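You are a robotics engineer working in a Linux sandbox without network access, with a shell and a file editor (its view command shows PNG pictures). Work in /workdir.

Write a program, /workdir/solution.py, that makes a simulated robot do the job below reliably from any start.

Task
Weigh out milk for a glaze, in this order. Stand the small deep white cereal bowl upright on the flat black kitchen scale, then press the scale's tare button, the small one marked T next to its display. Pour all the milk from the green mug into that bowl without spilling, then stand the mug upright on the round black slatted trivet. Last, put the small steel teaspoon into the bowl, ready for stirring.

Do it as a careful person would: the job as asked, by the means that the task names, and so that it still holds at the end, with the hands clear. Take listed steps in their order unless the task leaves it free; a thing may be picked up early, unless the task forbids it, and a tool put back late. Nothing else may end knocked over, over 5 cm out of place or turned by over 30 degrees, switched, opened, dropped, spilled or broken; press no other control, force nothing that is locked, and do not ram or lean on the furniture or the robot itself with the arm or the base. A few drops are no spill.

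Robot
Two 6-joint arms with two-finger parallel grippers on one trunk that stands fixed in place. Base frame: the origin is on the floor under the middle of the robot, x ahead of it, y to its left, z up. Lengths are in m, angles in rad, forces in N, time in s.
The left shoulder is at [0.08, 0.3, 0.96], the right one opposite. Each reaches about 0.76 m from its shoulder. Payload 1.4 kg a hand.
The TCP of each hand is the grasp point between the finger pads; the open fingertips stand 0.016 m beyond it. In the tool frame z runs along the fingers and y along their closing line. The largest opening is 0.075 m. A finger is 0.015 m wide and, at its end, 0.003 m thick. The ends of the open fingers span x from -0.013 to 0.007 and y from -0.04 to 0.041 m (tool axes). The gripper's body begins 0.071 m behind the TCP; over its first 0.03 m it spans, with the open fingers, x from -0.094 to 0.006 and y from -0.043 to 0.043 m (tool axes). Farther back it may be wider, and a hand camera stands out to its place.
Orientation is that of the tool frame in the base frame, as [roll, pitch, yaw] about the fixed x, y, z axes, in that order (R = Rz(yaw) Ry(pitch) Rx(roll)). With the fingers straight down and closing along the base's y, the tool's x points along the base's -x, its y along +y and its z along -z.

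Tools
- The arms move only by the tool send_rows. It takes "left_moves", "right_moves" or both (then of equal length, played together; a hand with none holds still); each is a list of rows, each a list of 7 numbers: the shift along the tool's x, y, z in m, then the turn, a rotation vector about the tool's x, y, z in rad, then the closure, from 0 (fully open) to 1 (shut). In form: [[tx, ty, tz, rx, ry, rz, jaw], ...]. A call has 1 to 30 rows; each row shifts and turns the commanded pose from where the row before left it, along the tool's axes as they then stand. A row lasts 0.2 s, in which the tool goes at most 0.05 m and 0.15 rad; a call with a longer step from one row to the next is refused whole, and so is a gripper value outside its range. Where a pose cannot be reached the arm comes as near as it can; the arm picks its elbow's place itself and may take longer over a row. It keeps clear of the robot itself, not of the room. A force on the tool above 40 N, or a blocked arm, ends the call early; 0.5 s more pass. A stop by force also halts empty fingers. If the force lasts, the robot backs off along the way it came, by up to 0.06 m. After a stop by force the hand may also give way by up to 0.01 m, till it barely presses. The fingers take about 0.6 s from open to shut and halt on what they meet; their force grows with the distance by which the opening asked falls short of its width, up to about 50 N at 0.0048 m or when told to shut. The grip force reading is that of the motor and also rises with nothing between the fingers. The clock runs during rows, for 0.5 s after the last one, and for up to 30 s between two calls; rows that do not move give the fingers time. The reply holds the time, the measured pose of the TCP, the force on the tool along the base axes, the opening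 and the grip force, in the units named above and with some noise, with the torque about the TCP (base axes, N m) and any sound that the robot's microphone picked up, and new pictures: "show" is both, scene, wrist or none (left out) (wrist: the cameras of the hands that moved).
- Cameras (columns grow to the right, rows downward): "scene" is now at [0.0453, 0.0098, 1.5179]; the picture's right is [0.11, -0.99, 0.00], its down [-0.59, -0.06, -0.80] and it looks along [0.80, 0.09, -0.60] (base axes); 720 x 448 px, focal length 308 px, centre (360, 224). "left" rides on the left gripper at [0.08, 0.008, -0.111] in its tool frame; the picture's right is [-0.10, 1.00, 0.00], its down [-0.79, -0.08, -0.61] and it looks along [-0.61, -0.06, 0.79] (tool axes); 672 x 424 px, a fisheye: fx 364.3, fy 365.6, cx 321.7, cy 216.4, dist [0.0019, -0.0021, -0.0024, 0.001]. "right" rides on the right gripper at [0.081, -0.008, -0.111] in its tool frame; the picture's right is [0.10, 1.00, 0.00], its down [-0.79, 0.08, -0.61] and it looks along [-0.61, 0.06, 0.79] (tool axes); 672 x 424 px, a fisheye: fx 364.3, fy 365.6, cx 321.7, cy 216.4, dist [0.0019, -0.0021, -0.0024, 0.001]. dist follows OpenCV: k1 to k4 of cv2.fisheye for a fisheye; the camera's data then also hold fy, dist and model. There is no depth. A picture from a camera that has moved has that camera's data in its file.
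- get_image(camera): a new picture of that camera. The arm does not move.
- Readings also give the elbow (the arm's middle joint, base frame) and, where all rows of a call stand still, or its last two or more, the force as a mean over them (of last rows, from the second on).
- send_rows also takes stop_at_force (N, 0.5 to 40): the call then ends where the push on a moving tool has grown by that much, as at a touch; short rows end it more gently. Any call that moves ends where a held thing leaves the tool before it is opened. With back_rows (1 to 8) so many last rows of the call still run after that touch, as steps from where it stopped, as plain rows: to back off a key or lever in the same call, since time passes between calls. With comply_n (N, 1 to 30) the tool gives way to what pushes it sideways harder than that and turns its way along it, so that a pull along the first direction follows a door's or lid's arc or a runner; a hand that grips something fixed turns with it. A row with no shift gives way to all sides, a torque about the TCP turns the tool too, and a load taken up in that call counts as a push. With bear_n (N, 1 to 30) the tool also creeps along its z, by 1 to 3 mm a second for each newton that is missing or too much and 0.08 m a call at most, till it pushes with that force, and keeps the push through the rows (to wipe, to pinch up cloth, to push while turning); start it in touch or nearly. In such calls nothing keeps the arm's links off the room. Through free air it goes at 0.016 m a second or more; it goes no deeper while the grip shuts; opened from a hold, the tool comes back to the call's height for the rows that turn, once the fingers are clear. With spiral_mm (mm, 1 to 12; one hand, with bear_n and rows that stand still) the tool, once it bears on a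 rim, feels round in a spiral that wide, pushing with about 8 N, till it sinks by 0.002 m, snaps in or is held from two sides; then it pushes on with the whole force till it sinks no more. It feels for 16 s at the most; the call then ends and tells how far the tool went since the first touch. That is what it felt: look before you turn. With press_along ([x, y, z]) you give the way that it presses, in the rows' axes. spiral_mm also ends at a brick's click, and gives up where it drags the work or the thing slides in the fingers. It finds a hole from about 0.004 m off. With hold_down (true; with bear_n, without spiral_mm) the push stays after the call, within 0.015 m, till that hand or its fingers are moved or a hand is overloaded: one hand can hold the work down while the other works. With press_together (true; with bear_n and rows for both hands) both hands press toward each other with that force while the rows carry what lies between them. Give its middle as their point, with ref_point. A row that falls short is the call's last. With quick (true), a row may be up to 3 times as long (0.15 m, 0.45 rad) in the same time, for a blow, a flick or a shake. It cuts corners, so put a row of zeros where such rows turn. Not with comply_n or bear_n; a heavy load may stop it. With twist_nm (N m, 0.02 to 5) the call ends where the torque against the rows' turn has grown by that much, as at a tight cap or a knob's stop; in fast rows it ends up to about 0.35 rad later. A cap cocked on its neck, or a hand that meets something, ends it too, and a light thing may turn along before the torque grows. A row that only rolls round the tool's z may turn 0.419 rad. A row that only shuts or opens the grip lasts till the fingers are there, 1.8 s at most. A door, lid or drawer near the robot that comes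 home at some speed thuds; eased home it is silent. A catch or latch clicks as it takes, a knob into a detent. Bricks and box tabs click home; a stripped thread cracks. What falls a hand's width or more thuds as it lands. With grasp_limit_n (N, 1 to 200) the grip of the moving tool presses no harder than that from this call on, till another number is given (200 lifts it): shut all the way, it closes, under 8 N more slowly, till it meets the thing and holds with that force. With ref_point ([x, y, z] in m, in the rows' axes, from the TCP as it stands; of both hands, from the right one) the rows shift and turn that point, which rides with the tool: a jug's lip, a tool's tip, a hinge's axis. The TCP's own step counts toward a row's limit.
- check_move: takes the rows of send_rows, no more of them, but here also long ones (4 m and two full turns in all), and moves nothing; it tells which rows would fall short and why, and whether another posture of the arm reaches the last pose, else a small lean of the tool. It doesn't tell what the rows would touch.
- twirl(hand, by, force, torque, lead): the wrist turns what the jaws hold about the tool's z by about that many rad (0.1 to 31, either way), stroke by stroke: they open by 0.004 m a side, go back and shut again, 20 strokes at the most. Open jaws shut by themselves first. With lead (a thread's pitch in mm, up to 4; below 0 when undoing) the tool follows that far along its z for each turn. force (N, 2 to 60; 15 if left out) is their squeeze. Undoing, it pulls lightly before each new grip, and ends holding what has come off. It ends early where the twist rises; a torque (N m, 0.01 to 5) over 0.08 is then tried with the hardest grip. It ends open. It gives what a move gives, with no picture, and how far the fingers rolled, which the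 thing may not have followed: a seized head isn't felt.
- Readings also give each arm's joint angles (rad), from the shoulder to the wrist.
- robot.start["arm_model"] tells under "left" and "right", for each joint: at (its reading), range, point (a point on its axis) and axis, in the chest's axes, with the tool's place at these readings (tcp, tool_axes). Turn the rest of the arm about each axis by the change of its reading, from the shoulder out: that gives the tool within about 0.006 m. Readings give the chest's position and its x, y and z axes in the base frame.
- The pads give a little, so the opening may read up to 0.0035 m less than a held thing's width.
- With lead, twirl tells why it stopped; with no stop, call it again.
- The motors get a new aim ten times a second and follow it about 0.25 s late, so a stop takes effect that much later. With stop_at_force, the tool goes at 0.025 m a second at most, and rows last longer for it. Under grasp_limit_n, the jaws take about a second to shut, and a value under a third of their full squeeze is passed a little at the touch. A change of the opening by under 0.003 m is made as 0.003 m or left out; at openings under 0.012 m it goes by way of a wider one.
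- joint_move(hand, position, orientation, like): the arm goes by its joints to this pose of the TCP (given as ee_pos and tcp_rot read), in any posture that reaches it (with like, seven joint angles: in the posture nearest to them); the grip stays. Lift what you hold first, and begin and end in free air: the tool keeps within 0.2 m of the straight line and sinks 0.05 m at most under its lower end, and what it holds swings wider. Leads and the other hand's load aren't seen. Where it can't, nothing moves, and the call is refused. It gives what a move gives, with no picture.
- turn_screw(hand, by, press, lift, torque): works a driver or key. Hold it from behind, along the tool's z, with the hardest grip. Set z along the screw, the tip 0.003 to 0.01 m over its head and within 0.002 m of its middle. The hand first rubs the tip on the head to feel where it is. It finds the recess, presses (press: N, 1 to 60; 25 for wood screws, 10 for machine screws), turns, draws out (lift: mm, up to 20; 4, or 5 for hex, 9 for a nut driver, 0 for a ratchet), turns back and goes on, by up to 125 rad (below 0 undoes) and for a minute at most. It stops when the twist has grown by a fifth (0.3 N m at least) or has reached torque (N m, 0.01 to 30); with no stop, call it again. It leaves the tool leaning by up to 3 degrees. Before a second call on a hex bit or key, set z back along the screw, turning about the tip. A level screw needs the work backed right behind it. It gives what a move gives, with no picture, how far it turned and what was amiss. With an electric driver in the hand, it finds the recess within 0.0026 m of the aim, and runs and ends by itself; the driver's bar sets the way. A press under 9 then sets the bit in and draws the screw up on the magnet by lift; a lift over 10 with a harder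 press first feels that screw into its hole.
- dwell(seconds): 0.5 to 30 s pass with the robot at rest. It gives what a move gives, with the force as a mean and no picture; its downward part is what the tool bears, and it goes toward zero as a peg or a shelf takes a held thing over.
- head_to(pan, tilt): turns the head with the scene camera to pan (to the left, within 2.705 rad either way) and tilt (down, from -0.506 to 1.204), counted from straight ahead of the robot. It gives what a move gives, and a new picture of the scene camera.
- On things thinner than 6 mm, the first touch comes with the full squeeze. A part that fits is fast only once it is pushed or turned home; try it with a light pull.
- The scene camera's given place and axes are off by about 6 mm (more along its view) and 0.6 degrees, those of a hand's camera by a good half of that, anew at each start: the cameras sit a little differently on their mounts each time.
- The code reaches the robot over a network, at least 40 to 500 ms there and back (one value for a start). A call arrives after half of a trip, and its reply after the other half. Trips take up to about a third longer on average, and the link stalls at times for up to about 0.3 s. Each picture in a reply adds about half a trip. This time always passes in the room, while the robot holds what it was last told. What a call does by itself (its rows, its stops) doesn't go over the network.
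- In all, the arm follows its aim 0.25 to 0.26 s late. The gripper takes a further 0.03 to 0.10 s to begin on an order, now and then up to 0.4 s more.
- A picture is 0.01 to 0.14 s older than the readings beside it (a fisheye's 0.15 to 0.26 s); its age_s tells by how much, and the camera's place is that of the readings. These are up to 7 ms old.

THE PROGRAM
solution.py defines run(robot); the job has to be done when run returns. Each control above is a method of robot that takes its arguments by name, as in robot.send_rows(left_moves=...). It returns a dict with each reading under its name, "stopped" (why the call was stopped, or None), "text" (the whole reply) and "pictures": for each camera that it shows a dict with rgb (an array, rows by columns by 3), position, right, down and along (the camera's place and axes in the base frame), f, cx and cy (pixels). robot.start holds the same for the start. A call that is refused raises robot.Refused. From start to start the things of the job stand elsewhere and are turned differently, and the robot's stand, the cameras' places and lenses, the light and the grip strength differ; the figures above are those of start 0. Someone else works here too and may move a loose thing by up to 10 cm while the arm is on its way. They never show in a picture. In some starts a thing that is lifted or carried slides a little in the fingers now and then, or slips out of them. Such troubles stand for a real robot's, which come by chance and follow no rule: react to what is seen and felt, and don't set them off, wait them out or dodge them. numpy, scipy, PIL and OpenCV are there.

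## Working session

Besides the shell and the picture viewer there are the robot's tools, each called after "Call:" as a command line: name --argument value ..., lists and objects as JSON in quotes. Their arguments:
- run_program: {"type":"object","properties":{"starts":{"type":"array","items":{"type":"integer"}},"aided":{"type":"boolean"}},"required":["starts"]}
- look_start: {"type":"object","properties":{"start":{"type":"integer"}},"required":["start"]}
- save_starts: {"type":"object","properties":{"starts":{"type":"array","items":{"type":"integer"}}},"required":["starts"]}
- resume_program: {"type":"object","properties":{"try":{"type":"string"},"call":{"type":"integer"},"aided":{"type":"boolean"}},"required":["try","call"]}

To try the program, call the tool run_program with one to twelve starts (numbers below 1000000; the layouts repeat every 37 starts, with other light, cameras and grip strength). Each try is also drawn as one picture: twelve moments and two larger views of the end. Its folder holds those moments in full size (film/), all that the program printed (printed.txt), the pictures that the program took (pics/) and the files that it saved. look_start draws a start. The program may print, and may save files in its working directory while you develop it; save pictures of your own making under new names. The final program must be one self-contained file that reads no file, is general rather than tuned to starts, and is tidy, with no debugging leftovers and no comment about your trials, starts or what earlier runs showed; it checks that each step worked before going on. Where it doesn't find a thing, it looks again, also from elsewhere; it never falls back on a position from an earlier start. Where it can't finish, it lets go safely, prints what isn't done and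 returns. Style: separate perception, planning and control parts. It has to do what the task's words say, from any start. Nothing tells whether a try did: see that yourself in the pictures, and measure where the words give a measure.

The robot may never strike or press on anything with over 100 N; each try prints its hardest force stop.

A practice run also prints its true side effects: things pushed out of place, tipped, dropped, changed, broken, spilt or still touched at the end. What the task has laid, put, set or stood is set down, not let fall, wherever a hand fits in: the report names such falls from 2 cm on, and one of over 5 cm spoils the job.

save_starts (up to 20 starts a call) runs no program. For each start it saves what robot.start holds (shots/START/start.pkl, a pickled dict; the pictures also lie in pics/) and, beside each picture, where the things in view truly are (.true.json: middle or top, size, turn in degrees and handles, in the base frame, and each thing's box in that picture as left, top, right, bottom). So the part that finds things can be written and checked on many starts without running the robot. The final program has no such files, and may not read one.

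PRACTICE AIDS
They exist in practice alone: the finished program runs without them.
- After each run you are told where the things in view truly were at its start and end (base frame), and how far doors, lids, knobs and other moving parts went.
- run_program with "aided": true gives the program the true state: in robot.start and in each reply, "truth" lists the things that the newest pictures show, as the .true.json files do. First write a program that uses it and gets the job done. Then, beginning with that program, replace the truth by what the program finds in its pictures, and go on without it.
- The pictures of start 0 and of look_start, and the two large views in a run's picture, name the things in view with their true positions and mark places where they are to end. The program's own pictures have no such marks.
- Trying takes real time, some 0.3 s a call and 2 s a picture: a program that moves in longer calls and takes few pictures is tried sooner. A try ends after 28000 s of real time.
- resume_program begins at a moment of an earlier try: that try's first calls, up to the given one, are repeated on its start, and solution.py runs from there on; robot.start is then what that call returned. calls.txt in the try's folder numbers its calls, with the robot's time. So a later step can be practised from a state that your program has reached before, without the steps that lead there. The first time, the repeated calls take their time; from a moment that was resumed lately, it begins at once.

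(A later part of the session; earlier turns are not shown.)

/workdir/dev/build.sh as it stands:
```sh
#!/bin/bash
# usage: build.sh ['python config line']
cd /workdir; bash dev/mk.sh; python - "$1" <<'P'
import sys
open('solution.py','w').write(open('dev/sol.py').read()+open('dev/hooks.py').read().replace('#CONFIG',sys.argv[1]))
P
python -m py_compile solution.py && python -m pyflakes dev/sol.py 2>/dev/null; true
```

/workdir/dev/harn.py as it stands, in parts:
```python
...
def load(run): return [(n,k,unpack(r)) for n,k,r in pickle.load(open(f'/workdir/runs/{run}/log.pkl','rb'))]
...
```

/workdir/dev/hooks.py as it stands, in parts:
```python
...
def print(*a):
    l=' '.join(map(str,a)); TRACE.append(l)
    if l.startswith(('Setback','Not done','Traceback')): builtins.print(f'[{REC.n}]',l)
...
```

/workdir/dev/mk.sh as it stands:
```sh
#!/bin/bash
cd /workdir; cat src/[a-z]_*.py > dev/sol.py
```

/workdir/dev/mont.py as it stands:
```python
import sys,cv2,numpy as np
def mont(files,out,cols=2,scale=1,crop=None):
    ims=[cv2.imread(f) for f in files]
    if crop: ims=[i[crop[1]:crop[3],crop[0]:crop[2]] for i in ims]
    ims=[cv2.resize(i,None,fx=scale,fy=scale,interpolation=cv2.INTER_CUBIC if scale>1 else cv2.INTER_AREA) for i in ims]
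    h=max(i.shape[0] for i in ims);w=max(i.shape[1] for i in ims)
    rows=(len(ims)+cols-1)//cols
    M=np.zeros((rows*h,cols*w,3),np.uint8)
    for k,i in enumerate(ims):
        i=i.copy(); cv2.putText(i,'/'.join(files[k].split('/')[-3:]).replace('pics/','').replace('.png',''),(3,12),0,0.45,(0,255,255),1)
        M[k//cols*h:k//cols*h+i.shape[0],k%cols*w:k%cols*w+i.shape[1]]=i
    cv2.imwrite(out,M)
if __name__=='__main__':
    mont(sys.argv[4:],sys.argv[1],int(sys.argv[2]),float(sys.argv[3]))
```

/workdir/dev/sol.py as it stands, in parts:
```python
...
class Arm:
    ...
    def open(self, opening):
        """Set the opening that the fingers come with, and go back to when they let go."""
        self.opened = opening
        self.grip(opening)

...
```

```bash
cd /workdir; cat src/b_see.py
```

```text
# ======================================================================================
# Perception
# ======================================================================================

class Camera:
    """A pinhole or fisheye camera; the pose's axes are right, down and along."""

    def __init__(self, data, pose=None):
        self.data = data
        if pose is None:
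            u, _, vt = np.linalg.svd(np.column_stack([data["right"], data["down"], data["along"]]))
            pose = Pose(data["position"], u @ vt)
        self.pose = pose
        self.focal = np.array([data["f"], data.get("fy", data["f"])])
        self.fisheye = data.get("model") == "fisheye"
        self.centre = np.array([data["cx"], data["cy"]]) - (0.0 if self.fisheye else 0.5)

    def at(self, pose):
        return Camera(self.data, pose)

    def project(self, points):
        v = (points - self.pose.p) @ self.pose.R
        if not self.fisheye:
            return v[..., :2] / np.maximum(v[..., 2:], 0.02) * self.focal + self.centre
        r = np.maximum(np.hypot(v[..., 0], v[..., 1]), 1e-9)
        angle = np.arctan2(r, v[..., 2])
        bent = angle * np.polyval([*self.data["dist"][::-1], 1.0], np.minimum(angle, 1.3) ** 2)
        return v[..., :2] * (bent / r)[..., None] * self.focal + self.centre

    def pixels_per_metre(self, points):
        return self.focal[0] / np.linalg.norm(points - self.pose.p, axis=-1)


def sample(image, pixels, border=cv2.BORDER_REPLICATE):
    grid = np.ascontiguousarray(pixels, np.float32).reshape(-1, pixels.shape[-2], 2)
    values = cv2.remap(image, grid, None, cv2.INTER_LINEAR, borderMode=border)
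    return values.reshape(pixels.shape[:-1] + image.shape[2:])


class Picture:
    """A picture, with maps in which each kind of thing stands out from the wooden top."""

    def __init__(self, data, source):
        self.source = source
        self.camera = self.nominal = Camera(data)
        self.rgb = cv2.GaussianBlur(data["rgb"].astype(np.float32), (0, 0), 0.8)
        red, green, blue = cv2.split(np.log(self.rgb + 12))
        self.maps = {"grey": blue - 1.15 * red, "dark": -0.6 * red, "white": 1.5 * blue - red,
                     "green": 2 * green - 2.3 * red, "bright": 0.6 * green, "steel": blue - 1.65 * red,
                     "glaze": np.minimum(green - red + 0.1, green - blue - 0.2)}
        self.free = np.ones(red.shape, np.float32)

    def hide(self, hulls):
        """Leave out of account what lies within these point sets (in pixels)."""
        covered = np.zeros(self.free.shape, np.uint8)
        for pixels in hulls:
            cv2.fillConvexPoly(covered, cv2.convexHull(np.clip(pixels, -3000, 3000).astype(np.int32)), 1)
        self.free = 1.0 - cv2.dilate(covered, np.ones((7, 7), np.uint8)).astype(np.float32)

    def sees(self, pixels):
        return sample(self.free, pixels, cv2.BORDER_CONSTANT) > 0.99

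    def values(self, kind, points):
        """A map's values at points in the base frame, and whether they are in view."""
        pixels = self.camera.project(points)
        return sample(self.maps[kind], pixels), self.sees(pixels)

    def contrast(self, kind, pixels, normals, gap):
        """How much more of this kind the inside of each outline point shows than the outside."""
        inner, outer = pixels - gap * normals, pixels + gap * normals
        step = sample(self.maps[kind], inner) - sample(self.maps[kind], outer)
        return np.clip(step, -0.6, 0.6) * (self.sees(inner) & self.sees(outer))

    def edges(self, kind, pixels, normals, reach):
        """Along each normal, the distance to the best edge within `reach` pixels, and whether there is one."""
        offsets = np.arange(-reach - 4, reach + 4.01, 0.5)
        line = pixels[:, None] + normals[:, None] * offsets[:, None]
        values, seen = sample(self.maps[kind], line), self.sees(line)
        steps = (values[:, 4:-12] - values[:, 12:-4]) * (seen[:, 4:-12] & seen[:, 12:-4])
        offsets = offsets[8:-8]
        best = np.argmax(steps * (1 - 0.3 * (offsets / reach) ** 2), axis=1)
        rows = np.arange(len(pixels))
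        colours = sample(self.rgb, line)[rows[:, None], best[:, None] + np.arange(2, 15)]
        span = colours[:, 0] - colours[:, -1]
        mix = np.einsum("nkc,nc->nk", colours - colours[:, -1:], span) / (np.sum(span ** 2, 1)[:, None] + 1e-6)
        return offsets[best] + 0.5 * (np.clip(mix, 0, 1).sum(1) - 6.5), steps[rows, best] > 0.15


class Outline:
    """A closed curve on a thing, the kind of map that is high inside it, and how far the visible
    edge lies outside it (for the middle line of a round bar)."""

    def __init__(self, points, kind, swell=0.0, used=None):
        self.points, self.kind, self.swell = points, kind, swell
        self.used = np.ones(len(points), bool) if used is None else used

    def seen(self, camera, points):
        """Pixels and outward normals, given the curve's points in the base frame."""
        pixels = camera.project(points)
        along = np.roll(pixels, -1, axis=-2) - np.roll(pixels, 1, axis=-2)
        normals = along[..., ::-1] * [1, -1] / (np.linalg.norm(along, axis=-1, keepdims=True) + 1e-9)
        outward = np.sum(normals * (pixels - pixels.mean(-2, keepdims=True)), axis=(-1, -2), keepdims=True)
        normals = normals * np.sign(outward)
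        return pixels + normals * self.swell * camera.pixels_per_metre(points)[..., None], normals


def outlines(name, eye):
    """The outlines of a thing in its own frame, as they show from `eye` (in that frame).
    Level outlines are left out where they are seen too nearly edge on."""
    if name == "mug":
        facing = azimuth(eye)
        half = np.arccos(MUG_R / max(norm(eye[:2]), 1.05 * MUG_R))
        foot = arc(MUG_R - 0.003, 0.002, facing - half, facing + half, 21)
        wall = arc(MUG_R, 0.008, facing - half, facing + half, 2)
        rim = arc(MUG_R + 0.0003, MUG_H, facing + half, facing - half, 21)
        return [Outline(spread(np.vstack([foot, wall[1:], rim, wall[:1]]), 72), "green")]
    if name == "bowl":
        rim = Outline(circle(BOWL_R - 0.002, BOWL_H - 0.0005, 64), "white", 0.002)
        return [rim] if eye[2] - BOWL_H > 0.14 * norm(eye[:2]) else []
    if eye[2] - SCALE_H < 0.25 * norm(eye[:2]):
        return []
    if name == "trivet":
        return [Outline(circle(TRIVET_R - 0.004, TRIVET_H - 0.0035, 64), "grey", 0.004)]
    plate = rounded_rectangle(SCALE_W - 0.002, SCALE_D - 0.002, 0.019, SCALE_H - 0.001)
    display = rounded_rectangle(DISPLAY_W, DISPLAY_D, 0.0005, 0.0) + DISPLAY_AT
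    return [Outline(spread(plate, 80), "grey", 0.001), Outline(spread(display, 28), "bright")]


def finger_outlines(opening):
    """The fingers as their own camera sees them, in tool axes."""
    loop = spread(FINGER_EDGE, 44) + [0, opening / 2, 0]
    return [Outline(loop * [1, sign, 1], "dark", used=loop[:, 2] > -0.042) for sign in (1, -1)]


def placed(points, places, yaws):
    """Copies of a set of points, one for each upright pose."""
    c, s = np.cos(yaws)[:, None], np.sin(yaws)[:, None]
    x, y, z = points.T
    return places[:, None] + np.stack([c * x - s * y, s * x + c * y, z + 0 * c], axis=-1)


def table_grid(region, step):
    """Points on the table within a region (x from, x to, y from, y to), as rows and columns."""
    xs, ys = np.arange(region[0], region[1], step), np.arange(region[2], region[3], step)
    return np.stack(np.meshgrid(xs, ys, [TABLE_Z], indexing="ij"), axis=-1)[:, :, 0]


def region_round(p, reach):
    return p[0] - reach, p[0] + reach, p[1] - reach, p[1] + reach


class Belief:
    """A Kalman filter over where the things are and how far the cameras and hands lie from where
    they are read. Every picture corrects all of it, by the edges of the things in view."""

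    RESTING = np.array([1e-4, 1e-4, 1e-4, 0.02, 0.02, 2e-4])
    HELD = np.array([0.1, 0.1, 0.1, 0.005, 0.005, 0.005])
    DRIFT = np.array([0.004] * 3 + [0.0013] * 3)
    SUPPORTED = 0.5

    def __init__(self, link):
        self.link = link
        self.kinematics = {side: Kinematics(link.reply, side) for side in SIDES}
        spreads = {"scene": [0.011] * 3 + [0.007] * 3}
        for side in SIDES:
            spreads[side] = [0.022] * 6 + [0.04] * 3 + [0.015] * 3 + [0.003] * 3
            spreads[side + " drift"] = self.DRIFT
            spreads[side + " camera"] = [0.007] * 3 + [0.004] * 3
        spreads.update({name: self.RESTING for name in (*OUTLINED, "spoon")})
        ends = np.cumsum([len(s) for s in spreads.values()])
        self.block = {name: slice(end - len(s), end) for (name, s), end in zip(spreads.items(), ends)}
        self.mean = np.zeros(ends[-1])
        self.cov = np.diag(np.concatenate(list(spreads.values())) ** 2)
        self.anchor, self.carrier, self.last_joints = {}, {}, {}

    # ---- the hands

    def drift_kept(self, side, q):
        """The share of the hand's unexplained error at the last picture that still holds at q."""
        last = self.last_joints.get(side)
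        return 0.0 if last is None else np.exp(-norm(q - last) ** 2 / 0.6)

    def hand_errors(self, side, q, R):
        """The matrix that takes the state to the twist from a hand's reading to its true pose:
        offsets of the joints, their flex, offsets of the tool, and a drift."""
        J = self.kinematics[side].jacobian(q)
        matrix = np.zeros((6, len(self.mean)))
        matrix[:, self.block[side]] = np.hstack([J, -J[:, 1:4] * J[5, 1:4], np.kron(np.eye(2), R)])
        matrix[:, self.block[side + " drift"]] = np.eye(6) * self.drift_kept(side, q)
        return matrix

    def present_errors(self, side):
        return self.hand_errors(side, read_joints(self.link.reply, side), read_pose(self.link.reply, side).R)

    def hand(self, side):
        return read_pose(self.link.reply, side).twisted(self.present_errors(side) @ self.mean)

    def camera(self, picture):
        """The true camera of a picture, and how its twist depends on the state: by way of
        its mount, and by way of the hand that carries it."""
        side, pose = picture.source, picture.nominal.pose
        by_mount, by_hand = np.zeros((2, 6, len(self.mean)))
        by_mount[:, self.block["scene" if side == "scene" else side + " camera"]] = np.kron(np.eye(2), pose.R)
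        pose = pose.twisted(by_mount @ self.mean)
        if side != "scene":
            read = read_pose(self.link.reply, side)
            pose = self.hand(side) @ read.inverse() @ pose
            by_hand = self.present_errors(side)
            by_hand[3:] += np.cross(by_hand[:3].T, pose.p - read.p).T
        return picture.nominal.at(pose), by_mount, by_hand

    # ---- the things

    def knows(self, name):
        return name in self.anchor

    def resting(self):
        return [name for name in self.anchor if name not in self.carrier]

    def carried(self, side):
        return next((name for name, carrier in self.carrier.items() if carrier == side), None)

    def in_hand(self, name):
        """A held thing's pose in tool axes."""
        return Pose(np.zeros(3)).twisted(self.mean[self.block[name]]) @ self.anchor[name]

    def slide(self, name):
        """How far the middle of a held thing has moved in the fingers since they shut on it."""
        middle = 0.04 * UP
        return norm(self.in_hand(name) @ middle - self.anchor[name] @ middle)

    def thing(self, name):
        if name in self.carrier:
            return self.hand(self.carrier[name]) @ self.in_hand(name)
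        return self.anchor[name].twisted(self.mean[self.block[name]])

    def thing_errors(self, name):
        """How a thing's twist depends on the state, and the point about which it turns."""
        if name not in self.carrier:
            return np.eye(len(self.mean))[self.block[name]], self.thing(name).p
        hand, matrix = self.hand(self.carrier[name]), self.present_errors(self.carrier[name])
        matrix[:, self.block[name]] = np.kron(np.eye(2), hand.R)
        return matrix, hand.p

    def put(self, name, pose, carrier=None):
        """Start a thing's estimate afresh, at rest or in a hand."""
        block, spreads = self.block[name], self.RESTING + [0, 0, 0.2 * (name == "scale"), 0, 0, 0]
        self.forget(name)
        if carrier:
            self.carrier[name], pose, spreads = carrier, self.hand(carrier).inverse() @ pose, self.HELD
        self.anchor[name] = pose
        self.mean[block] = self.cov[block, :] = self.cov[:, block] = 0
        self.cov[block, block] = np.diag(spreads ** 2)

    def forget(self, name):
        self.anchor.pop(name, None)
        self.carrier.pop(name, None)

    def turn_to(self, name, yaw):
        self.anchor[name] = upright(self.anchor[name].p, yaw)

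    def height_under(self, p):
        """The height of what a thing at p would stand on."""
        for name, height in (("scale", SCALE_H), ("trivet", TRIVET_H)):
            if self.knows(name) and distance_to(name, self.thing(name), np.r_[p[:2], TABLE_Z + height / 2]) < 0:
                return TABLE_Z + height
        return TABLE_Z

    def gaps(self, points, ignore=()):
        """How far points lie from the table and from the things on it."""
        gaps = np.ones(points.shape[:-1]) if "table" in ignore else points[..., 2] - TABLE_Z
        for name in self.resting():
            for part in {name, "handle" if name == "mug" else name} - set(ignore):
                gaps = np.minimum(gaps, distance_to(part, self.thing(name), points))
        return gaps

    def unhidden(self, points, eye, names, behind=0.0):
        """Whether the line of sight to each point, drawn on behind it, misses these things."""
        toward = (eye - points) / np.linalg.norm(eye - points, axis=-1, keepdims=True)
        rays = points[..., None, :] + np.arange(-behind, 0.2, 0.006)[:, None] * toward[..., None, :]
        clear = np.ones(points.shape[:-1], bool)
        for name in filter(self.knows, names):
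            clear &= distance_to(name, self.thing(name), rays).min(-1) > 0.003
        return clear

    # ---- taking in a picture

    def take(self, source):
        """The newest picture of a camera, with the robot's own parts masked."""
        picture = Picture(self.link.reply["pictures"][source], source)
        for side in SIDES:
            q, block = read_joints(self.link.reply, side), self.block[side + " drift"]
            kept = self.drift_kept(side, q)
            self.mean[block] *= kept
            self.cov[block, :] *= kept
            self.cov[:, block] *= kept
            self.cov[block, block] += np.diag((1.02 - kept ** 2) * self.DRIFT ** 2)
            self.last_joints[side] = q
        self.mask_robot(picture)
        return picture

    def mask_robot(self, picture):
        picture.camera = camera = self.camera(picture)[0]
        ball = np.vstack([np.eye(3), -np.eye(3)])
        finger = np.vstack([spread(FINGER_EDGE, 40), [[0.004, 0.027, -0.054], [0.004, 0.026, -0.07]]])
        body = np.array(list(product((-0.094, 0.006), (-0.06, 0.06), (-0.066, -0.085))))
        parts = []
        for side in SIDES if picture.source == "scene" else [picture.source]:
            hand, shift = self.hand(side), [0, self.link.reply[side + "_opening"] / 2, 0]
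            parts += [hand @ ((finger + shift) * [1, sign, 1]) for sign in (1, -1)] + [hand @ body]
            if picture.source == "scene":
                joints = self.kinematics[side].chain(read_joints(self.link.reply, side))[0]
                joints = np.vstack([joints, hand @ [[-0.044, 0, -0.1], [0.085, 0, -0.115]]])
                parts += [np.vstack([a + r * ball, b + r * ball])
                          for a, b, r in zip(joints, joints[1:], (0.06, 0.06, 0.055, 0.045, 0.022))]
        picture.hide([camera.project(part) for part in parts])

    def curves(self, picture, name):
        """A thing's outlines, or the fingers', each with its points in the base frame."""
        if name == "fingers":
            hand = self.hand(picture.source)
            return [(o, hand @ o.points) for o in finger_outlines(self.link.reply[picture.source + "_opening"])]
        pose = self.thing(name)
        return [(o, pose @ o.points) for o in outlines(name, pose.inverse() @ picture.camera.pose.p)]

    def measure(self, picture, name, reach):
        """Edge misfits (in standard deviations) with their gradients, and the number of points in view."""
        camera, by_mount, by_hand = self.camera(picture)
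        picture.camera = camera
        misfits, gradients, in_view = [np.zeros(0)], [np.zeros((0, len(self.mean)))], 0
        for outline, points in self.curves(picture, name):
            pixels, normals = outline.seen(camera, points)
            offsets, found = picture.edges(outline.kind, pixels, normals, reach)
            visible = outline.used & picture.sees(pixels - 3 * normals) & picture.sees(pixels + 3 * normals)
            visible &= self.unhidden(points, camera.pose.p, {"bowl", "mug"} - {name})
            in_view += visible.sum()
            keep = found & visible
            if not keep.any():
                continue
            points, normals = points[keep], normals[keep]
            moves = camera.project(points + 1e-5 * np.eye(3)[:, None]) - camera.project(points)
            g = np.einsum("knc,nc->nk", moves, normals) / 1e-5
            rows = -np.hstack([np.cross(points - camera.pose.p, g), g])
            if name == "fingers":
                rows, model_error = rows @ by_mount, 0.0002
            else:
                by_thing, pivot = self.thing_errors(name)
                rows = rows @ (by_mount + by_hand) + np.hstack([np.cross(points - pivot, g), g]) @ by_thing
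                model_error = 0.0006
            deviation = np.hypot(0.5, model_error * camera.pixels_per_metre(points))
            misfits.append(offsets[keep] / deviation)
            gradients.append(rows / deviation[:, None])
        return np.concatenate(misfits), np.vstack(gradients), in_view

    def support(self, picture, name):
        """The share of a thing's visible outline that lies on edges, or None if too little is in view."""
        misfits, _, in_view = self.measure(picture, name, 3)
        return np.sum(np.abs(misfits) < 2) / in_view if in_view >= 20 else None

    def align(self, picture, names, by, block):
        """Turn the camera, by way of one block of the state, until the outlines lie near their edges."""
        camera, variances = picture.camera, np.diag(by @ self.cov @ by.T)
        steps = np.arange(0, min(2.5 * np.sqrt(variances[:3].sum() / 3 + variances[3:].sum() / 0.06), 0.14), 0.01)
        steps = np.r_[-steps[:0:-1], steps]
        turns = np.array(sorted(product(steps, steps, [0.0]), key=norm)) @ camera.pose.R.T
        scores = np.zeros(len(turns))
        for name in names:
            for outline, points in self.curves(picture, name):
                pixels, normals = outline.seen(camera, points)
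                moved = camera.project(points - np.cross(turns[:, None], points - camera.pose.p))
                scores += picture.contrast(outline.kind, pixels + moved - camera.project(points), normals, 4) @ outline.used
        self.mean[block] += np.linalg.lstsq(by[:, block], np.r_[turns[np.argmax(scores)], 0, 0, 0], rcond=None)[0]

    def fit(self, picture, names, reaches=(10, 6, 3, 3), align=None):
        """One filter update from the edges of these things. Those that do not lie where they were
        believed to are left out; returns the support of each."""
        prior, information = self.mean.copy(), np.linalg.inv(self.cov)
        supports, names = {}, list(names)
        while names:
            if align:
                self.align(picture, names, *align)
            for reach in reaches:
                parts = [self.measure(picture, name, reach) for name in names]
                misfit, H = np.concatenate([p[0] for p in parts]), np.vstack([p[1] for p in parts])
                step = np.zeros(len(prior))
                for width in (reach, reach / 2, reach / 3):
                    weight = 0.2 / (1 + ((misfit - H @ step) / width) ** 2)
                    normal = information + H.T @ (H * weight[:, None])
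                    step = np.linalg.solve(normal, H.T @ (weight * misfit) - information @ (self.mean - prior))
                self.mean += step
            supports.update({name: self.support(picture, name) for name in names})
            worst = min(names, key=lambda name: -1 if supports[name] is None else supports[name])
            if (supports[worst] or 0) >= self.SUPPORTED:
                self.cov = np.linalg.inv(normal)
                self.cov = (self.cov + self.cov.T) / 2
                break
            names = [name for name in names if name != worst and supports[name] is not None]
            self.mean = prior.copy()
            picture.camera = self.camera(picture)[0]
        picture.camera = self.camera(picture)[0]
        return supports

    def fit_fingers(self, picture):
        """Learn how a hand's camera sits on its mount from the fingers in its picture."""
        picture.hide([])
        self.fit(picture, ["fingers"], align=(self.camera(picture)[1], self.block[picture.source + " camera"]))
        self.mask_robot(picture)

    def likeliest_slide(self, picture, name):
        """The twist in the plane of the finger pads by which a held thing's outlines show best."""
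        hand, camera = self.hand(self.carrier[name]), picture.camera
        shifts = np.arange(-0.021, 0.022, 0.007)
        slides = [np.array([0, pivot, 0, x, 0, z]) for pivot, x, z in product(rad(range(-48, 49, 8)), shifts, shifts)]

        def score(slide):
            pose = hand @ Pose(np.zeros(3)).twisted(self.mean[self.block[name]] + slide) @ self.anchor[name]
            return sum(picture.contrast(outline.kind, *outline.seen(camera, pose @ outline.points), gap).mean()
                       for outline, gap in product(outlines(name, pose.inverse() @ camera.pose.p), (8, 18)))

        return max(slides, key=score)

    def track(self, picture, name):
        """Fit a held thing where it was held, and if it shows badly there, also where it may have slid to."""
        self.cov[self.block[name], self.block[name]] += np.diag(self.HELD ** 2)
        mean, cov, outcomes = self.mean.copy(), self.cov.copy(), []
        for slid in (False, True):
            self.mean, self.cov = mean.copy(), cov.copy()
            if slid:
                self.mean[self.block[name]] += self.likeliest_slide(picture, name)
            support = self.fit(picture, [name], (30, 18, 10, 6, 3, 3))[name]
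            if not slid or (support or 0) > max(outcomes[0][0], self.SUPPORTED) + 0.1:
                outcomes.append((support, self.mean, self.cov))
            if support is None or support > 0.85:
                break
        support, self.mean, self.cov = outcomes[-1]
        picture.camera = self.camera(picture)[0]
        return support

    def update(self, picture):
        """Take in all things that a picture shows; returns the support of each. Of held things,
        only the mug shows well enough to be followed in the fingers."""
        held = ["mug"] if "mug" in self.carrier else []
        resting = [name for name in OUTLINED if name in self.resting()]
        if picture.source == "scene":
            return self.fit(picture, held + resting)
        supports = {name: self.track(picture, name) for name in held if self.carrier[name] == picture.source}
        by_hand = self.camera(picture)[2], self.block[picture.source + " drift"]
        return {**supports, **self.fit(picture, resting, (14, 10, 6, 3, 3), align=by_hand)}

    # ---- finding a thing anew

    def search(self, picture, name, region):
        """The poses on the table, within a region, at which a thing's outlines show best."""
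        camera, step = picture.camera, 0.012 if name == "scale" else 0.008
        places = table_grid(region, step).reshape(-1, 3)
        eyes = camera.pose.p - places
        gap = max(2.0, 0.7 * step * camera.pixels_per_metre(places.mean(0)))
        if name == "scale":
            yaws = np.outer(np.arange(0, 2 * np.pi, rad(10)), np.ones(len(places)))
        else:
            yaws = np.arctan2(eyes[:, 1], eyes[:, 0])[None]
        scores = np.zeros(yaws.shape)
        for outline in outlines(name, np.array([norm(eyes.mean(0)[:2]), 0, eyes[0, 2]])):
            kind = "dark" if name == "trivet" else outline.kind
            for score, yaw in zip(scores, yaws):
                points = placed(outline.points[::2], places, yaw)
                score += picture.contrast(kind, *outline.seen(camera, points), gap).sum(1)
        best, poses = scores.max(0), []
        for _ in range(3):
            k = np.argmax(best)
            poses.append(upright(places[k], yaws[np.argmax(scores[:, k]), k]))
            best = np.where(np.linalg.norm(places - places[k], axis=1) < 0.04, -np.inf, best)
        return poses

    def locate(self, picture, name, region):
        """Find a thing anew within a region. Nothing changes if it does not show there."""
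        if name == "spoon":
            pose = find_spoon(self, picture, region)
            if pose:
                self.put(name, pose)
            return pose is not None
        before = self.mean.copy(), self.cov.copy(), dict(self.anchor)
        for pose in self.search(picture, name, region):
            if name != "scale" and self.knows(name):
                pose = upright(pose.p, self.thing(name).yaw)
            sight = picture.camera.pose.p - pose.p
            raised = pose.shifted(sight / sight[2] * SCALE_H)
            stacked = name in ("bowl", "mug") and self.height_under(raised.p) > TABLE_Z
            self.put(name, raised if stacked else pose)
            if (self.fit(picture, [name])[name] or 0) >= self.SUPPORTED + 0.1:
                return True
            self.mean, self.cov, self.anchor = before[0].copy(), before[1].copy(), dict(before[2])
            picture.camera = self.camera(picture)[0]
        return False
```

```bash
cd /workdir; cat src/c_find.py; cat dev/harn.py
```

```text
SPOON_BOWL_AT = 0.047
SPOON_REACH = 0.73
SPOON_SCORE = 0.15


def spoon_scores(belief, picture, places, yaws):
    """For each pose, how much a spoon's shape stands out from the table round it, as steel or as a
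    dark line. Shapes that run on beyond the spoon's ends count less."""
    gap = max(0.003, 2.5 / picture.camera.pixels_per_metre(places.mean(0)))
    x = np.linspace(-0.066, 0.066, 23)
    half, z = np.interp(x, SPOON[:, 0], SPOON[:, 1]), np.interp(x, SPOON[:, 0], SPOON[:, 2])
    lines = [np.column_stack([x, y, z]) for y in (-half - gap, -0.6 * half, 0 * half, 0.6 * half, half + gap)]
    ends = [SPOON[end] * [1, 0, 1] + [sign * (gap + extra), 0, 0]
            for sign, end in ((-1, 0), (1, -1)) for extra in (0.002, 0.008, 0.016)]
    shape, beyond = placed(np.vstack(lines), places, yaws), placed(np.array(ends), places, yaws)
    ridge, overrun = -0.1, 0.0
    for kind in ("steel", "dark"):
        across, seen = (array.reshape(len(places), 5, -1) for array in picture.values(kind, shape))
        flanks = across[:, [0, 4]]
        ridge = np.clip(across[:, 1:4] - flanks.max(1, keepdims=True), ridge, 0.3)
        table = np.median(flanks, axis=(1, 2))[:, None]
        overrun = np.clip(picture.values(kind, beyond)[0] - table - 0.08, overrun, 0.3)
    ridge = ridge.mean(1) * seen.all(1)
    overrun *= belief.gaps(beyond, ["table", "spoon"]) > 0.012
    return 0.5 * (ridge[:, x < 0.026].mean(1) + ridge[:, x > 0.026].mean(1)) - 0.7 * overrun.mean(1)


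def find_spoon(belief, picture, region):
    """The pose of the teaspoon within a region, or None. Patches of steel suggest where its bowl is;
    those on other things, or far beyond the arm's reach, do not count."""
    grid = table_grid(region, 0.003)
    steel, seen = picture.values("steel", grid + 0.01 * UP)
    patches = (cv2.GaussianBlur(steel, (0, 0), 2.5) - cv2.GaussianBlur(steel, (0, 0), 7)) * seen
    peaks = (patches == cv2.dilate(patches, np.ones((7, 7)))) & (patches > 0.03)
    centres = grid[peaks][np.argsort(-patches[peaks])]
    centres = centres[belief.unhidden(centres + 0.01 * UP, picture.camera.pose.p, OUTLINED)]

    def best_near(guess, step, yaw_step, yaw_count):
        _, centre, yaw = guess
        steps = np.array(list(product(range(-2, 3), range(-2, 3), range(-yaw_count, yaw_count + 1))))
        yaws, centres = yaw + yaw_step * steps[:, 2], centre + step * steps * [1, 1, 0]
        places = centres - SPOON_BOWL_AT * np.column_stack([np.cos(yaws), np.sin(yaws), 0 * yaws])
        scores = spoon_scores(belief, picture, places, yaws) - (places[:, 0] > SPOON_REACH)
        k = np.argmax(scores)
        return scores[k], centres[k], yaws[k]

    guesses = [best_near((0.0, centre, 0.0), 0.004, rad(4), 45) for centre in centres[:40]]
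    guesses = [best_near(best_near(guess, 0.002, rad(1.5), 4), 0.0007, rad(0.5), 3)
               for guess in sorted(guesses, key=lambda guess: -guess[0])[:4]]
    score, centre, yaw = max(guesses, key=lambda guess: guess[0], default=(0.0, None, None))
    return upright(centre - SPOON_BOWL_AT * heading(yaw), yaw) if score > SPOON_SCORE else None


def steel_in_bowl(belief, picture):
    """The share of the white bowl's mouth through which something thin and dark shows."""
    steps = np.arange(-0.062, 0.0621, 0.001)
    grid = np.stack(np.meshgrid(steps, steps, [BOWL_H]), axis=-1)[:, :, 0]
    values, seen = picture.values("bright", belief.thing("bowl") @ grid)
    inside = seen & (np.hypot(grid[..., 0], grid[..., 1]) < 0.058)
    strokes = cv2.morphologyEx(np.where(inside, values, values.min()), cv2.MORPH_BLACKHAT, np.ones((25, 25), np.uint8))
    return float(np.sum(inside & (strokes > 0.15)) / max(inside.sum(), 1))


HANDLE_YAWS = rad(np.arange(-180, 180, 2))


def handle_votes(belief, picture):
    """For each way that the mug may face, how well the picture shows a handle there: as green
    where it would stand out from the mug, and as a lighter band where it would lie before it."""
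    mug, eye = belief.thing("mug"), picture.camera.pose.p
    points = placed(spread(MUG_HANDLE, 14, closed=False), mug.p[None], HANDLE_YAWS)
    glaze, seen = picture.values("glaze", points)
    stands_out = seen & belief.unhidden(points, eye, ("mug", "bowl"), behind=0.12)
    before = seen & ~stands_out & belief.unhidden(points, eye, ("mug", "bowl")) & (points[..., 2] > mug.p[2] + 0.05)
    aside = 0.011 * unit(np.cross(UP, mug.p - eye))
    left, middle, right = (picture.values("bright", points + k * aside)[0] for k in (-1, 0, 1))
    band = np.clip((middle - np.maximum(left, right)) / 0.1, -0.3, 1) * (glaze > 0)
    return (np.clip(glaze / 0.12, -1, 1) * stands_out + (band - 0.2) * before).sum(1)


def handle_yaw(votes):
    """The way that the mug faces, by the votes of its pictures, or None if they do not tell."""
    weights = np.exp(0.5 * (votes - votes.max()))
    mean = weights @ np.exp(1j * HANDLE_YAWS) / weights.sum()
    return float(np.angle(mean)) if votes.max() > -2 and abs(mean) > 0.99 else None


def display_width(belief, picture):
    """The share of the scale's display that its text spans, or None if the display is not in plain view."""
    xs, ys = np.linspace(-0.45, 0.45, 91), np.linspace(-0.33, 0.33, 16)
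    grid = np.stack(np.meshgrid(xs * DISPLAY_W, ys * DISPLAY_D, [0.0]), axis=-1)[:, :, 0]
    points = belief.thing("scale") @ (grid + DISPLAY_AT)
    values, seen = picture.values("bright", points)
    seen &= belief.unhidden(points, picture.camera.pose.p, ("mug", "bowl"))
    strokes = cv2.morphologyEx(values, cv2.MORPH_BLACKHAT, np.ones((1, 17), np.uint8))
    ink = np.sort(strokes, axis=0)[-2]
    width = float(np.ptp(xs[ink >= 0.35 * ink.max()]))
    return width if seen.all() and ink.max() > 0.12 and width > 0.38 else None
import pickle,cv2,numpy as np,inspect
from sol import *
NM={'scale':'kitchen scale','bowl':'cereal bowl','mug':'mug','trivet':'trivet','spoon':'teaspoon'}
def tpose(t):
    a=rad(t['yaw']); c=np.array([*t['centre'][:2],t['foot_top_z'][0]])
    return upright(c-(0.019*heading(a) if t['name']=='mug' else 0),a)
def pack(r):
    r=dict(r); r['pictures']={c:{**p,'rgb':cv2.imencode('.png',p['rgb'])[1]} for c,p in r.get('pictures',{}).items()}; return r
def unpack(r):
    r=dict(r); r['pictures']={c:{**p,'rgb':cv2.imdecode(p['rgb'],1)} for c,p in r.get('pictures',{}).items()}; return r
class Rec:
    def __init__(s,robot): s._r=robot; s.start=robot.start; s.Refused=robot.Refused; s.log=[('start',{},pack(robot.start))]; s.truth={t['name']:t for t in robot.start.get('truth',[])}
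    def __getattr__(s,n):
        def f(**k):
            r=getattr(s._r,n)(**k); s.log.append((n,k,pack(r))); s.truth.update({t['name']:t for t in r.get('truth') or []})
            for l in r['text'].split('\n'):
                if not l.startswith(('t:','left_','right_','chest','head','left joints','right joints')) and n!='get_image': print(f'    #{len(s.log)-1}>',l[:200])
            return r
        return f
    def save(s): pickle.dump(s.log,open('log.pkl','wb'))
def load(run): return [(n,k,unpack(r)) for n,k,r in pickle.load(open(f'/workdir/runs/{run}/log.pkl','rb'))]
def overlay(B,pic,names):
    im=cv2.resize(pic.reply['pictures'][pic.source]['rgb'][...,::-1],None,fx=1,fy=1).copy(); im[pic.free<.5]//=2
    for n in names:
        if n=='fingers' or B.knows(n):
            for o,P in B.curves(pic,n):
                for u in o.seen(pic.camera,P)[0]: cv2.circle(im,tuple(np.round(np.clip(u,-1e4,1e4)).astype(int).tolist()),1,(0,0,255),-1)
    return im
def mm(v): return (np.asarray(v)*1000).round(1)
def dg(v): return np.degrees(v).round(1)
```

```bash
cd /workdir; python dev/mont.py /tmp/m.png 3 0.7 runs/033_start14/pics/134_left.png runs/033_start2/pics/138_left.png runs/033_start30/pics/117_left.png runs/036_start1/pics/148_left.png runs/036_start3/pics/109_left.png runs/036_start32/pics/089_left.png
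```

```text
[ WARN:0@0.007] global loadsave.cpp:275 findDecoder imread_('runs/033_start14/pics/134_left.png'): can't open/read file: check file path/integrity
[ WARN:0@0.007] global loadsave.cpp:275 findDecoder imread_('runs/033_start2/pics/138_left.png'): can't open/read file: check file path/integrity
[ WARN:0@0.007] global loadsave.cpp:275 findDecoder imread_('runs/033_start30/pics/117_left.png'): can't open/read file: check file path/integrity
[ WARN:0@0.007] global loadsave.cpp:275 findDecoder imread_('runs/036_start1/pics/148_left.png'): can't open/read file: check file path/integrity
[ WARN:0@0.008] global loadsave.cpp:275 findDecoder imread_('runs/036_start3/pics/109_left.png'): can't open/read file: check file path/integrity
[ WARN:0@0.008] global loadsave.cpp:275 findDecoder imread_('runs/036_start32/pics/089_left.png'): can't open/read file: check file path/integrity
Traceback (most recent call last):
  File "/workdir/dev/mont.py", line 14, in <module>
    mont(sys.argv[4:],sys.argv[1],int(sys.argv[2]),float(sys.argv[3]))
    ~~~~^^^^^^^^^^^^^^^^^^^^^^^^^^^^^^^^^^^^^^^^^^^^^^^^^^^^^^^^^^^^^^
  File "/workdir/dev/mont.py", line 5, in mont
    ims=[cv2.resize(i,None,fx=scale,fy=scale,interpolation=cv2.INTER_CUBIC if scale>1 else cv2.INTER_AREA) for i in ims]
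         ~~~~~~~~~~^^^^^^^^^^^^^^^^^^^^^^^^^^^^^^^^^^^^^^^^^^^^^^^^^^^^^^^^^^^^^^^^^^^^^^^^^^^^^^^^^^^^^^^
cv2.error: OpenCV(4.12.0) /io/opencv/modules/imgproc/src/resize.cpp:4208: error: (-215:Assertion failed) !ssize.empty() in function 'resize'
```

View /tmp/m.png

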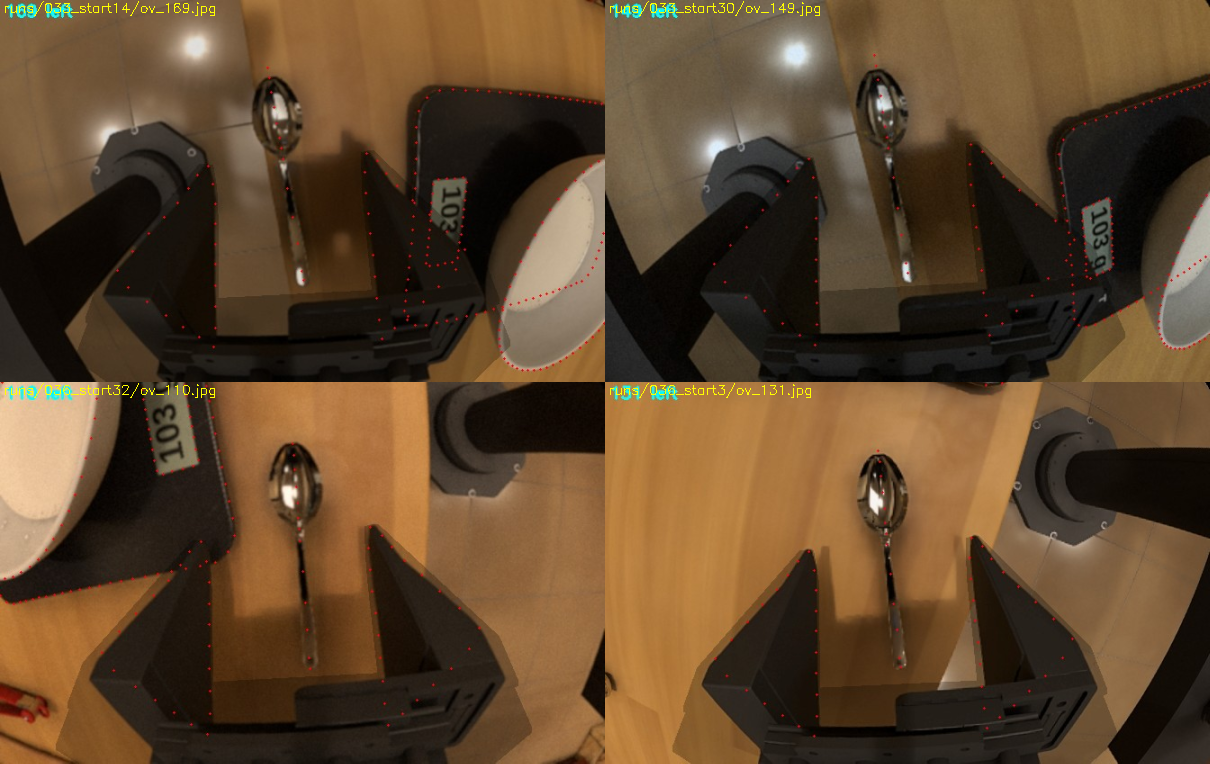

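```bash
cd /workdir; python dev/mont.py /tmp/m.png 3 0.7 runs/033_start14/ov_134.jpg runs/033_start2/ov_138.jpg runs/033_start30/ov_117.jpg runs/036_start1/ov_148.jpg runs/036_start3/ov_109.jpg runs/036_start32/ov_089.jpg
```

```text
(no output)
```

View /tmp/m.png

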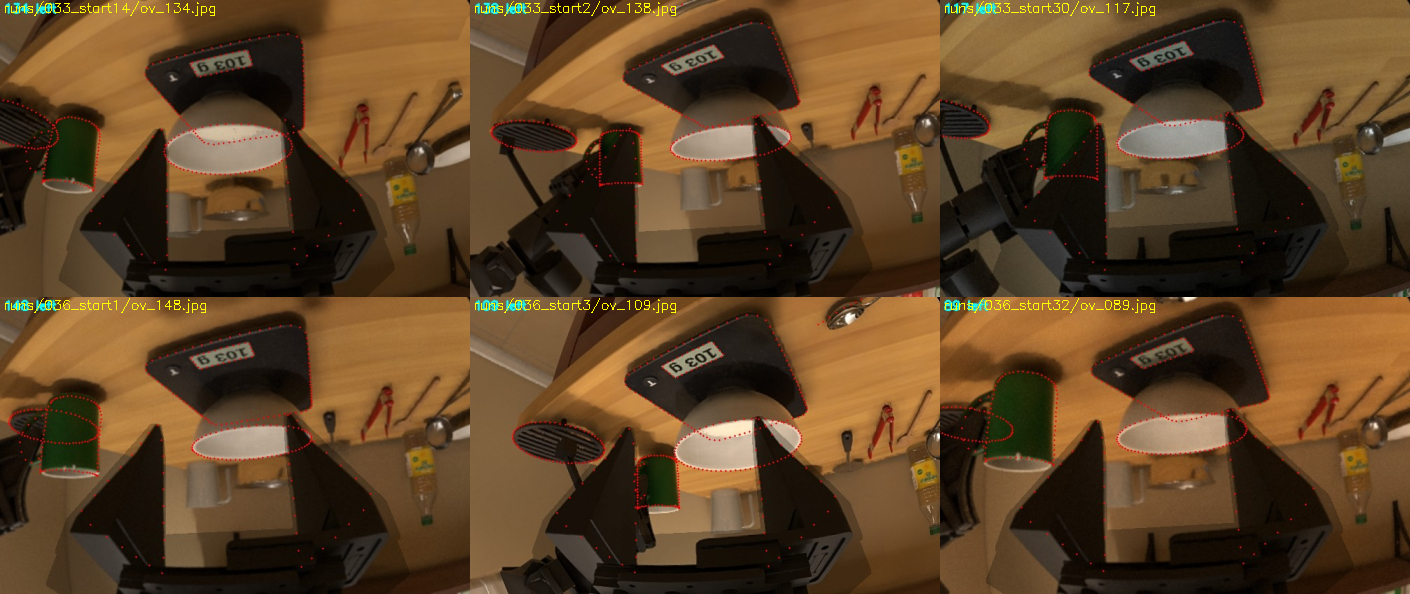

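```bash
cd /workdir; ls shots | head -50 | tr '\n' ' '; ls shots/0 shots/0/pics; python - <<'P'
import json,cv2,numpy as np,glob
ims=[]
for s in range(40):
    f=glob.glob(f'shots/{s}/**/*scene*.true.json',recursive=True)[0]
    T=json.load(open(f)); T=T if isinstance(T,list) else T.get('things',T)
    m=[t for t in T if t['name']=='mug']
    if s==0: print(m)
    if not m: continue
    b=m[0]['box']; im=cv2.imread(f.replace('.true.json','.png')); cx,cy=int((b[0]+b[2])/2),int((b[1]+b[3])/2)
    c=cv2.resize(im[cy-32:cy+32,cx-32:cx+32],None,fx=2.2,fy=2.2,interpolation=cv2.INTER_CUBIC); cv2.putText(c,str(s),(2,14),0,.5,(0,255,255),1); ims.append(c)
while len(ims)%10: ims.append(ims[0]*0)
cv2.imwrite('/tmp/m.png',np.vstack([np.hstack(ims[i:i+10]) for i in range(0,len(ims),10)]))
P
```

```text
0 1 10 11 12 13 14 15 16 17 18 19 2 20 21 22 23 24 25 26 27 28 29 3 30 31 32 33 34 35 36 37 38 39 4 5 6 7 8 9 shots/0:
pics
start.pkl

shots/0/pics:
000_left.json
000_left.png
000_left.true.json
000_right.json
000_right.png
000_right.true.json
000_scene.json
000_scene.png
000_scene.true.json
[{'name': 'mug', 'centre': [0.678, -0.067, 0.927], 'size': [0.116, 0.078, 0.095], 'yaw': -10.0, 'tilt': 0, 'foot_top_z': [0.88, 0.975], 'handles': [[0.73, -0.076, 0.935]], 'box': [391, 239, 423, 285]}]
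```

View /tmp/m.png

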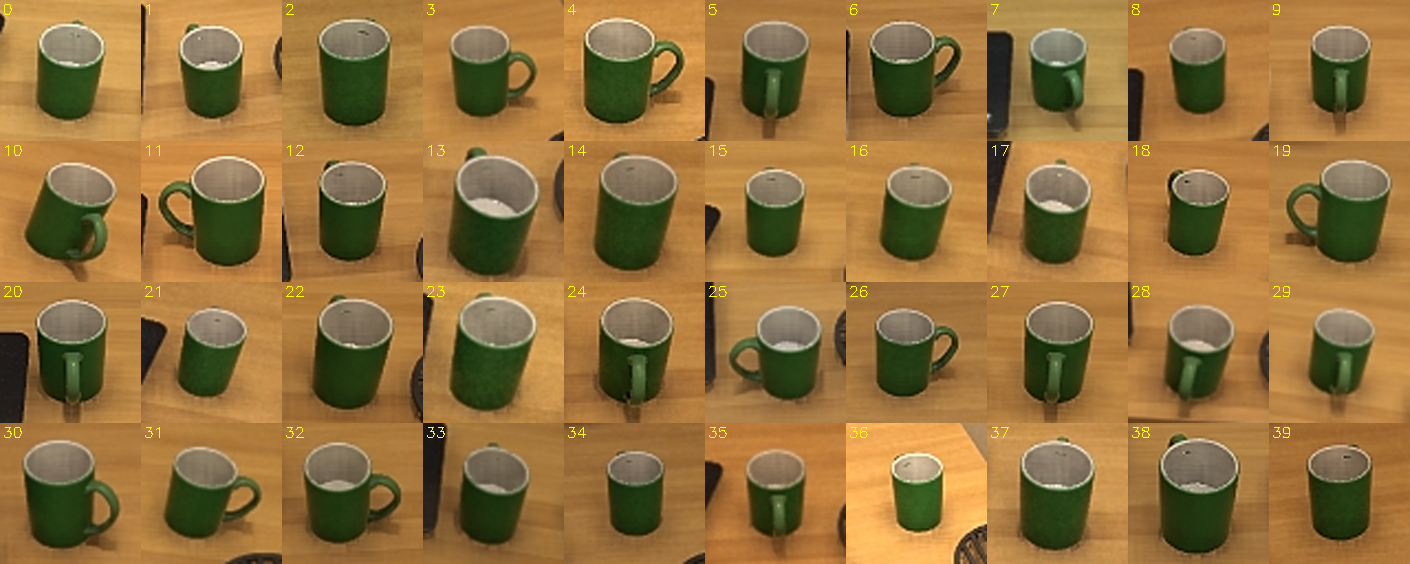

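```bash
cd /workdir; dev/build.sh "Job.TRIES=5"; df -h /workdir | tail -1; du -sh runs
```

```text
/dev/vda        252G  3.7G   78G   5% /
2.1G	runs
```

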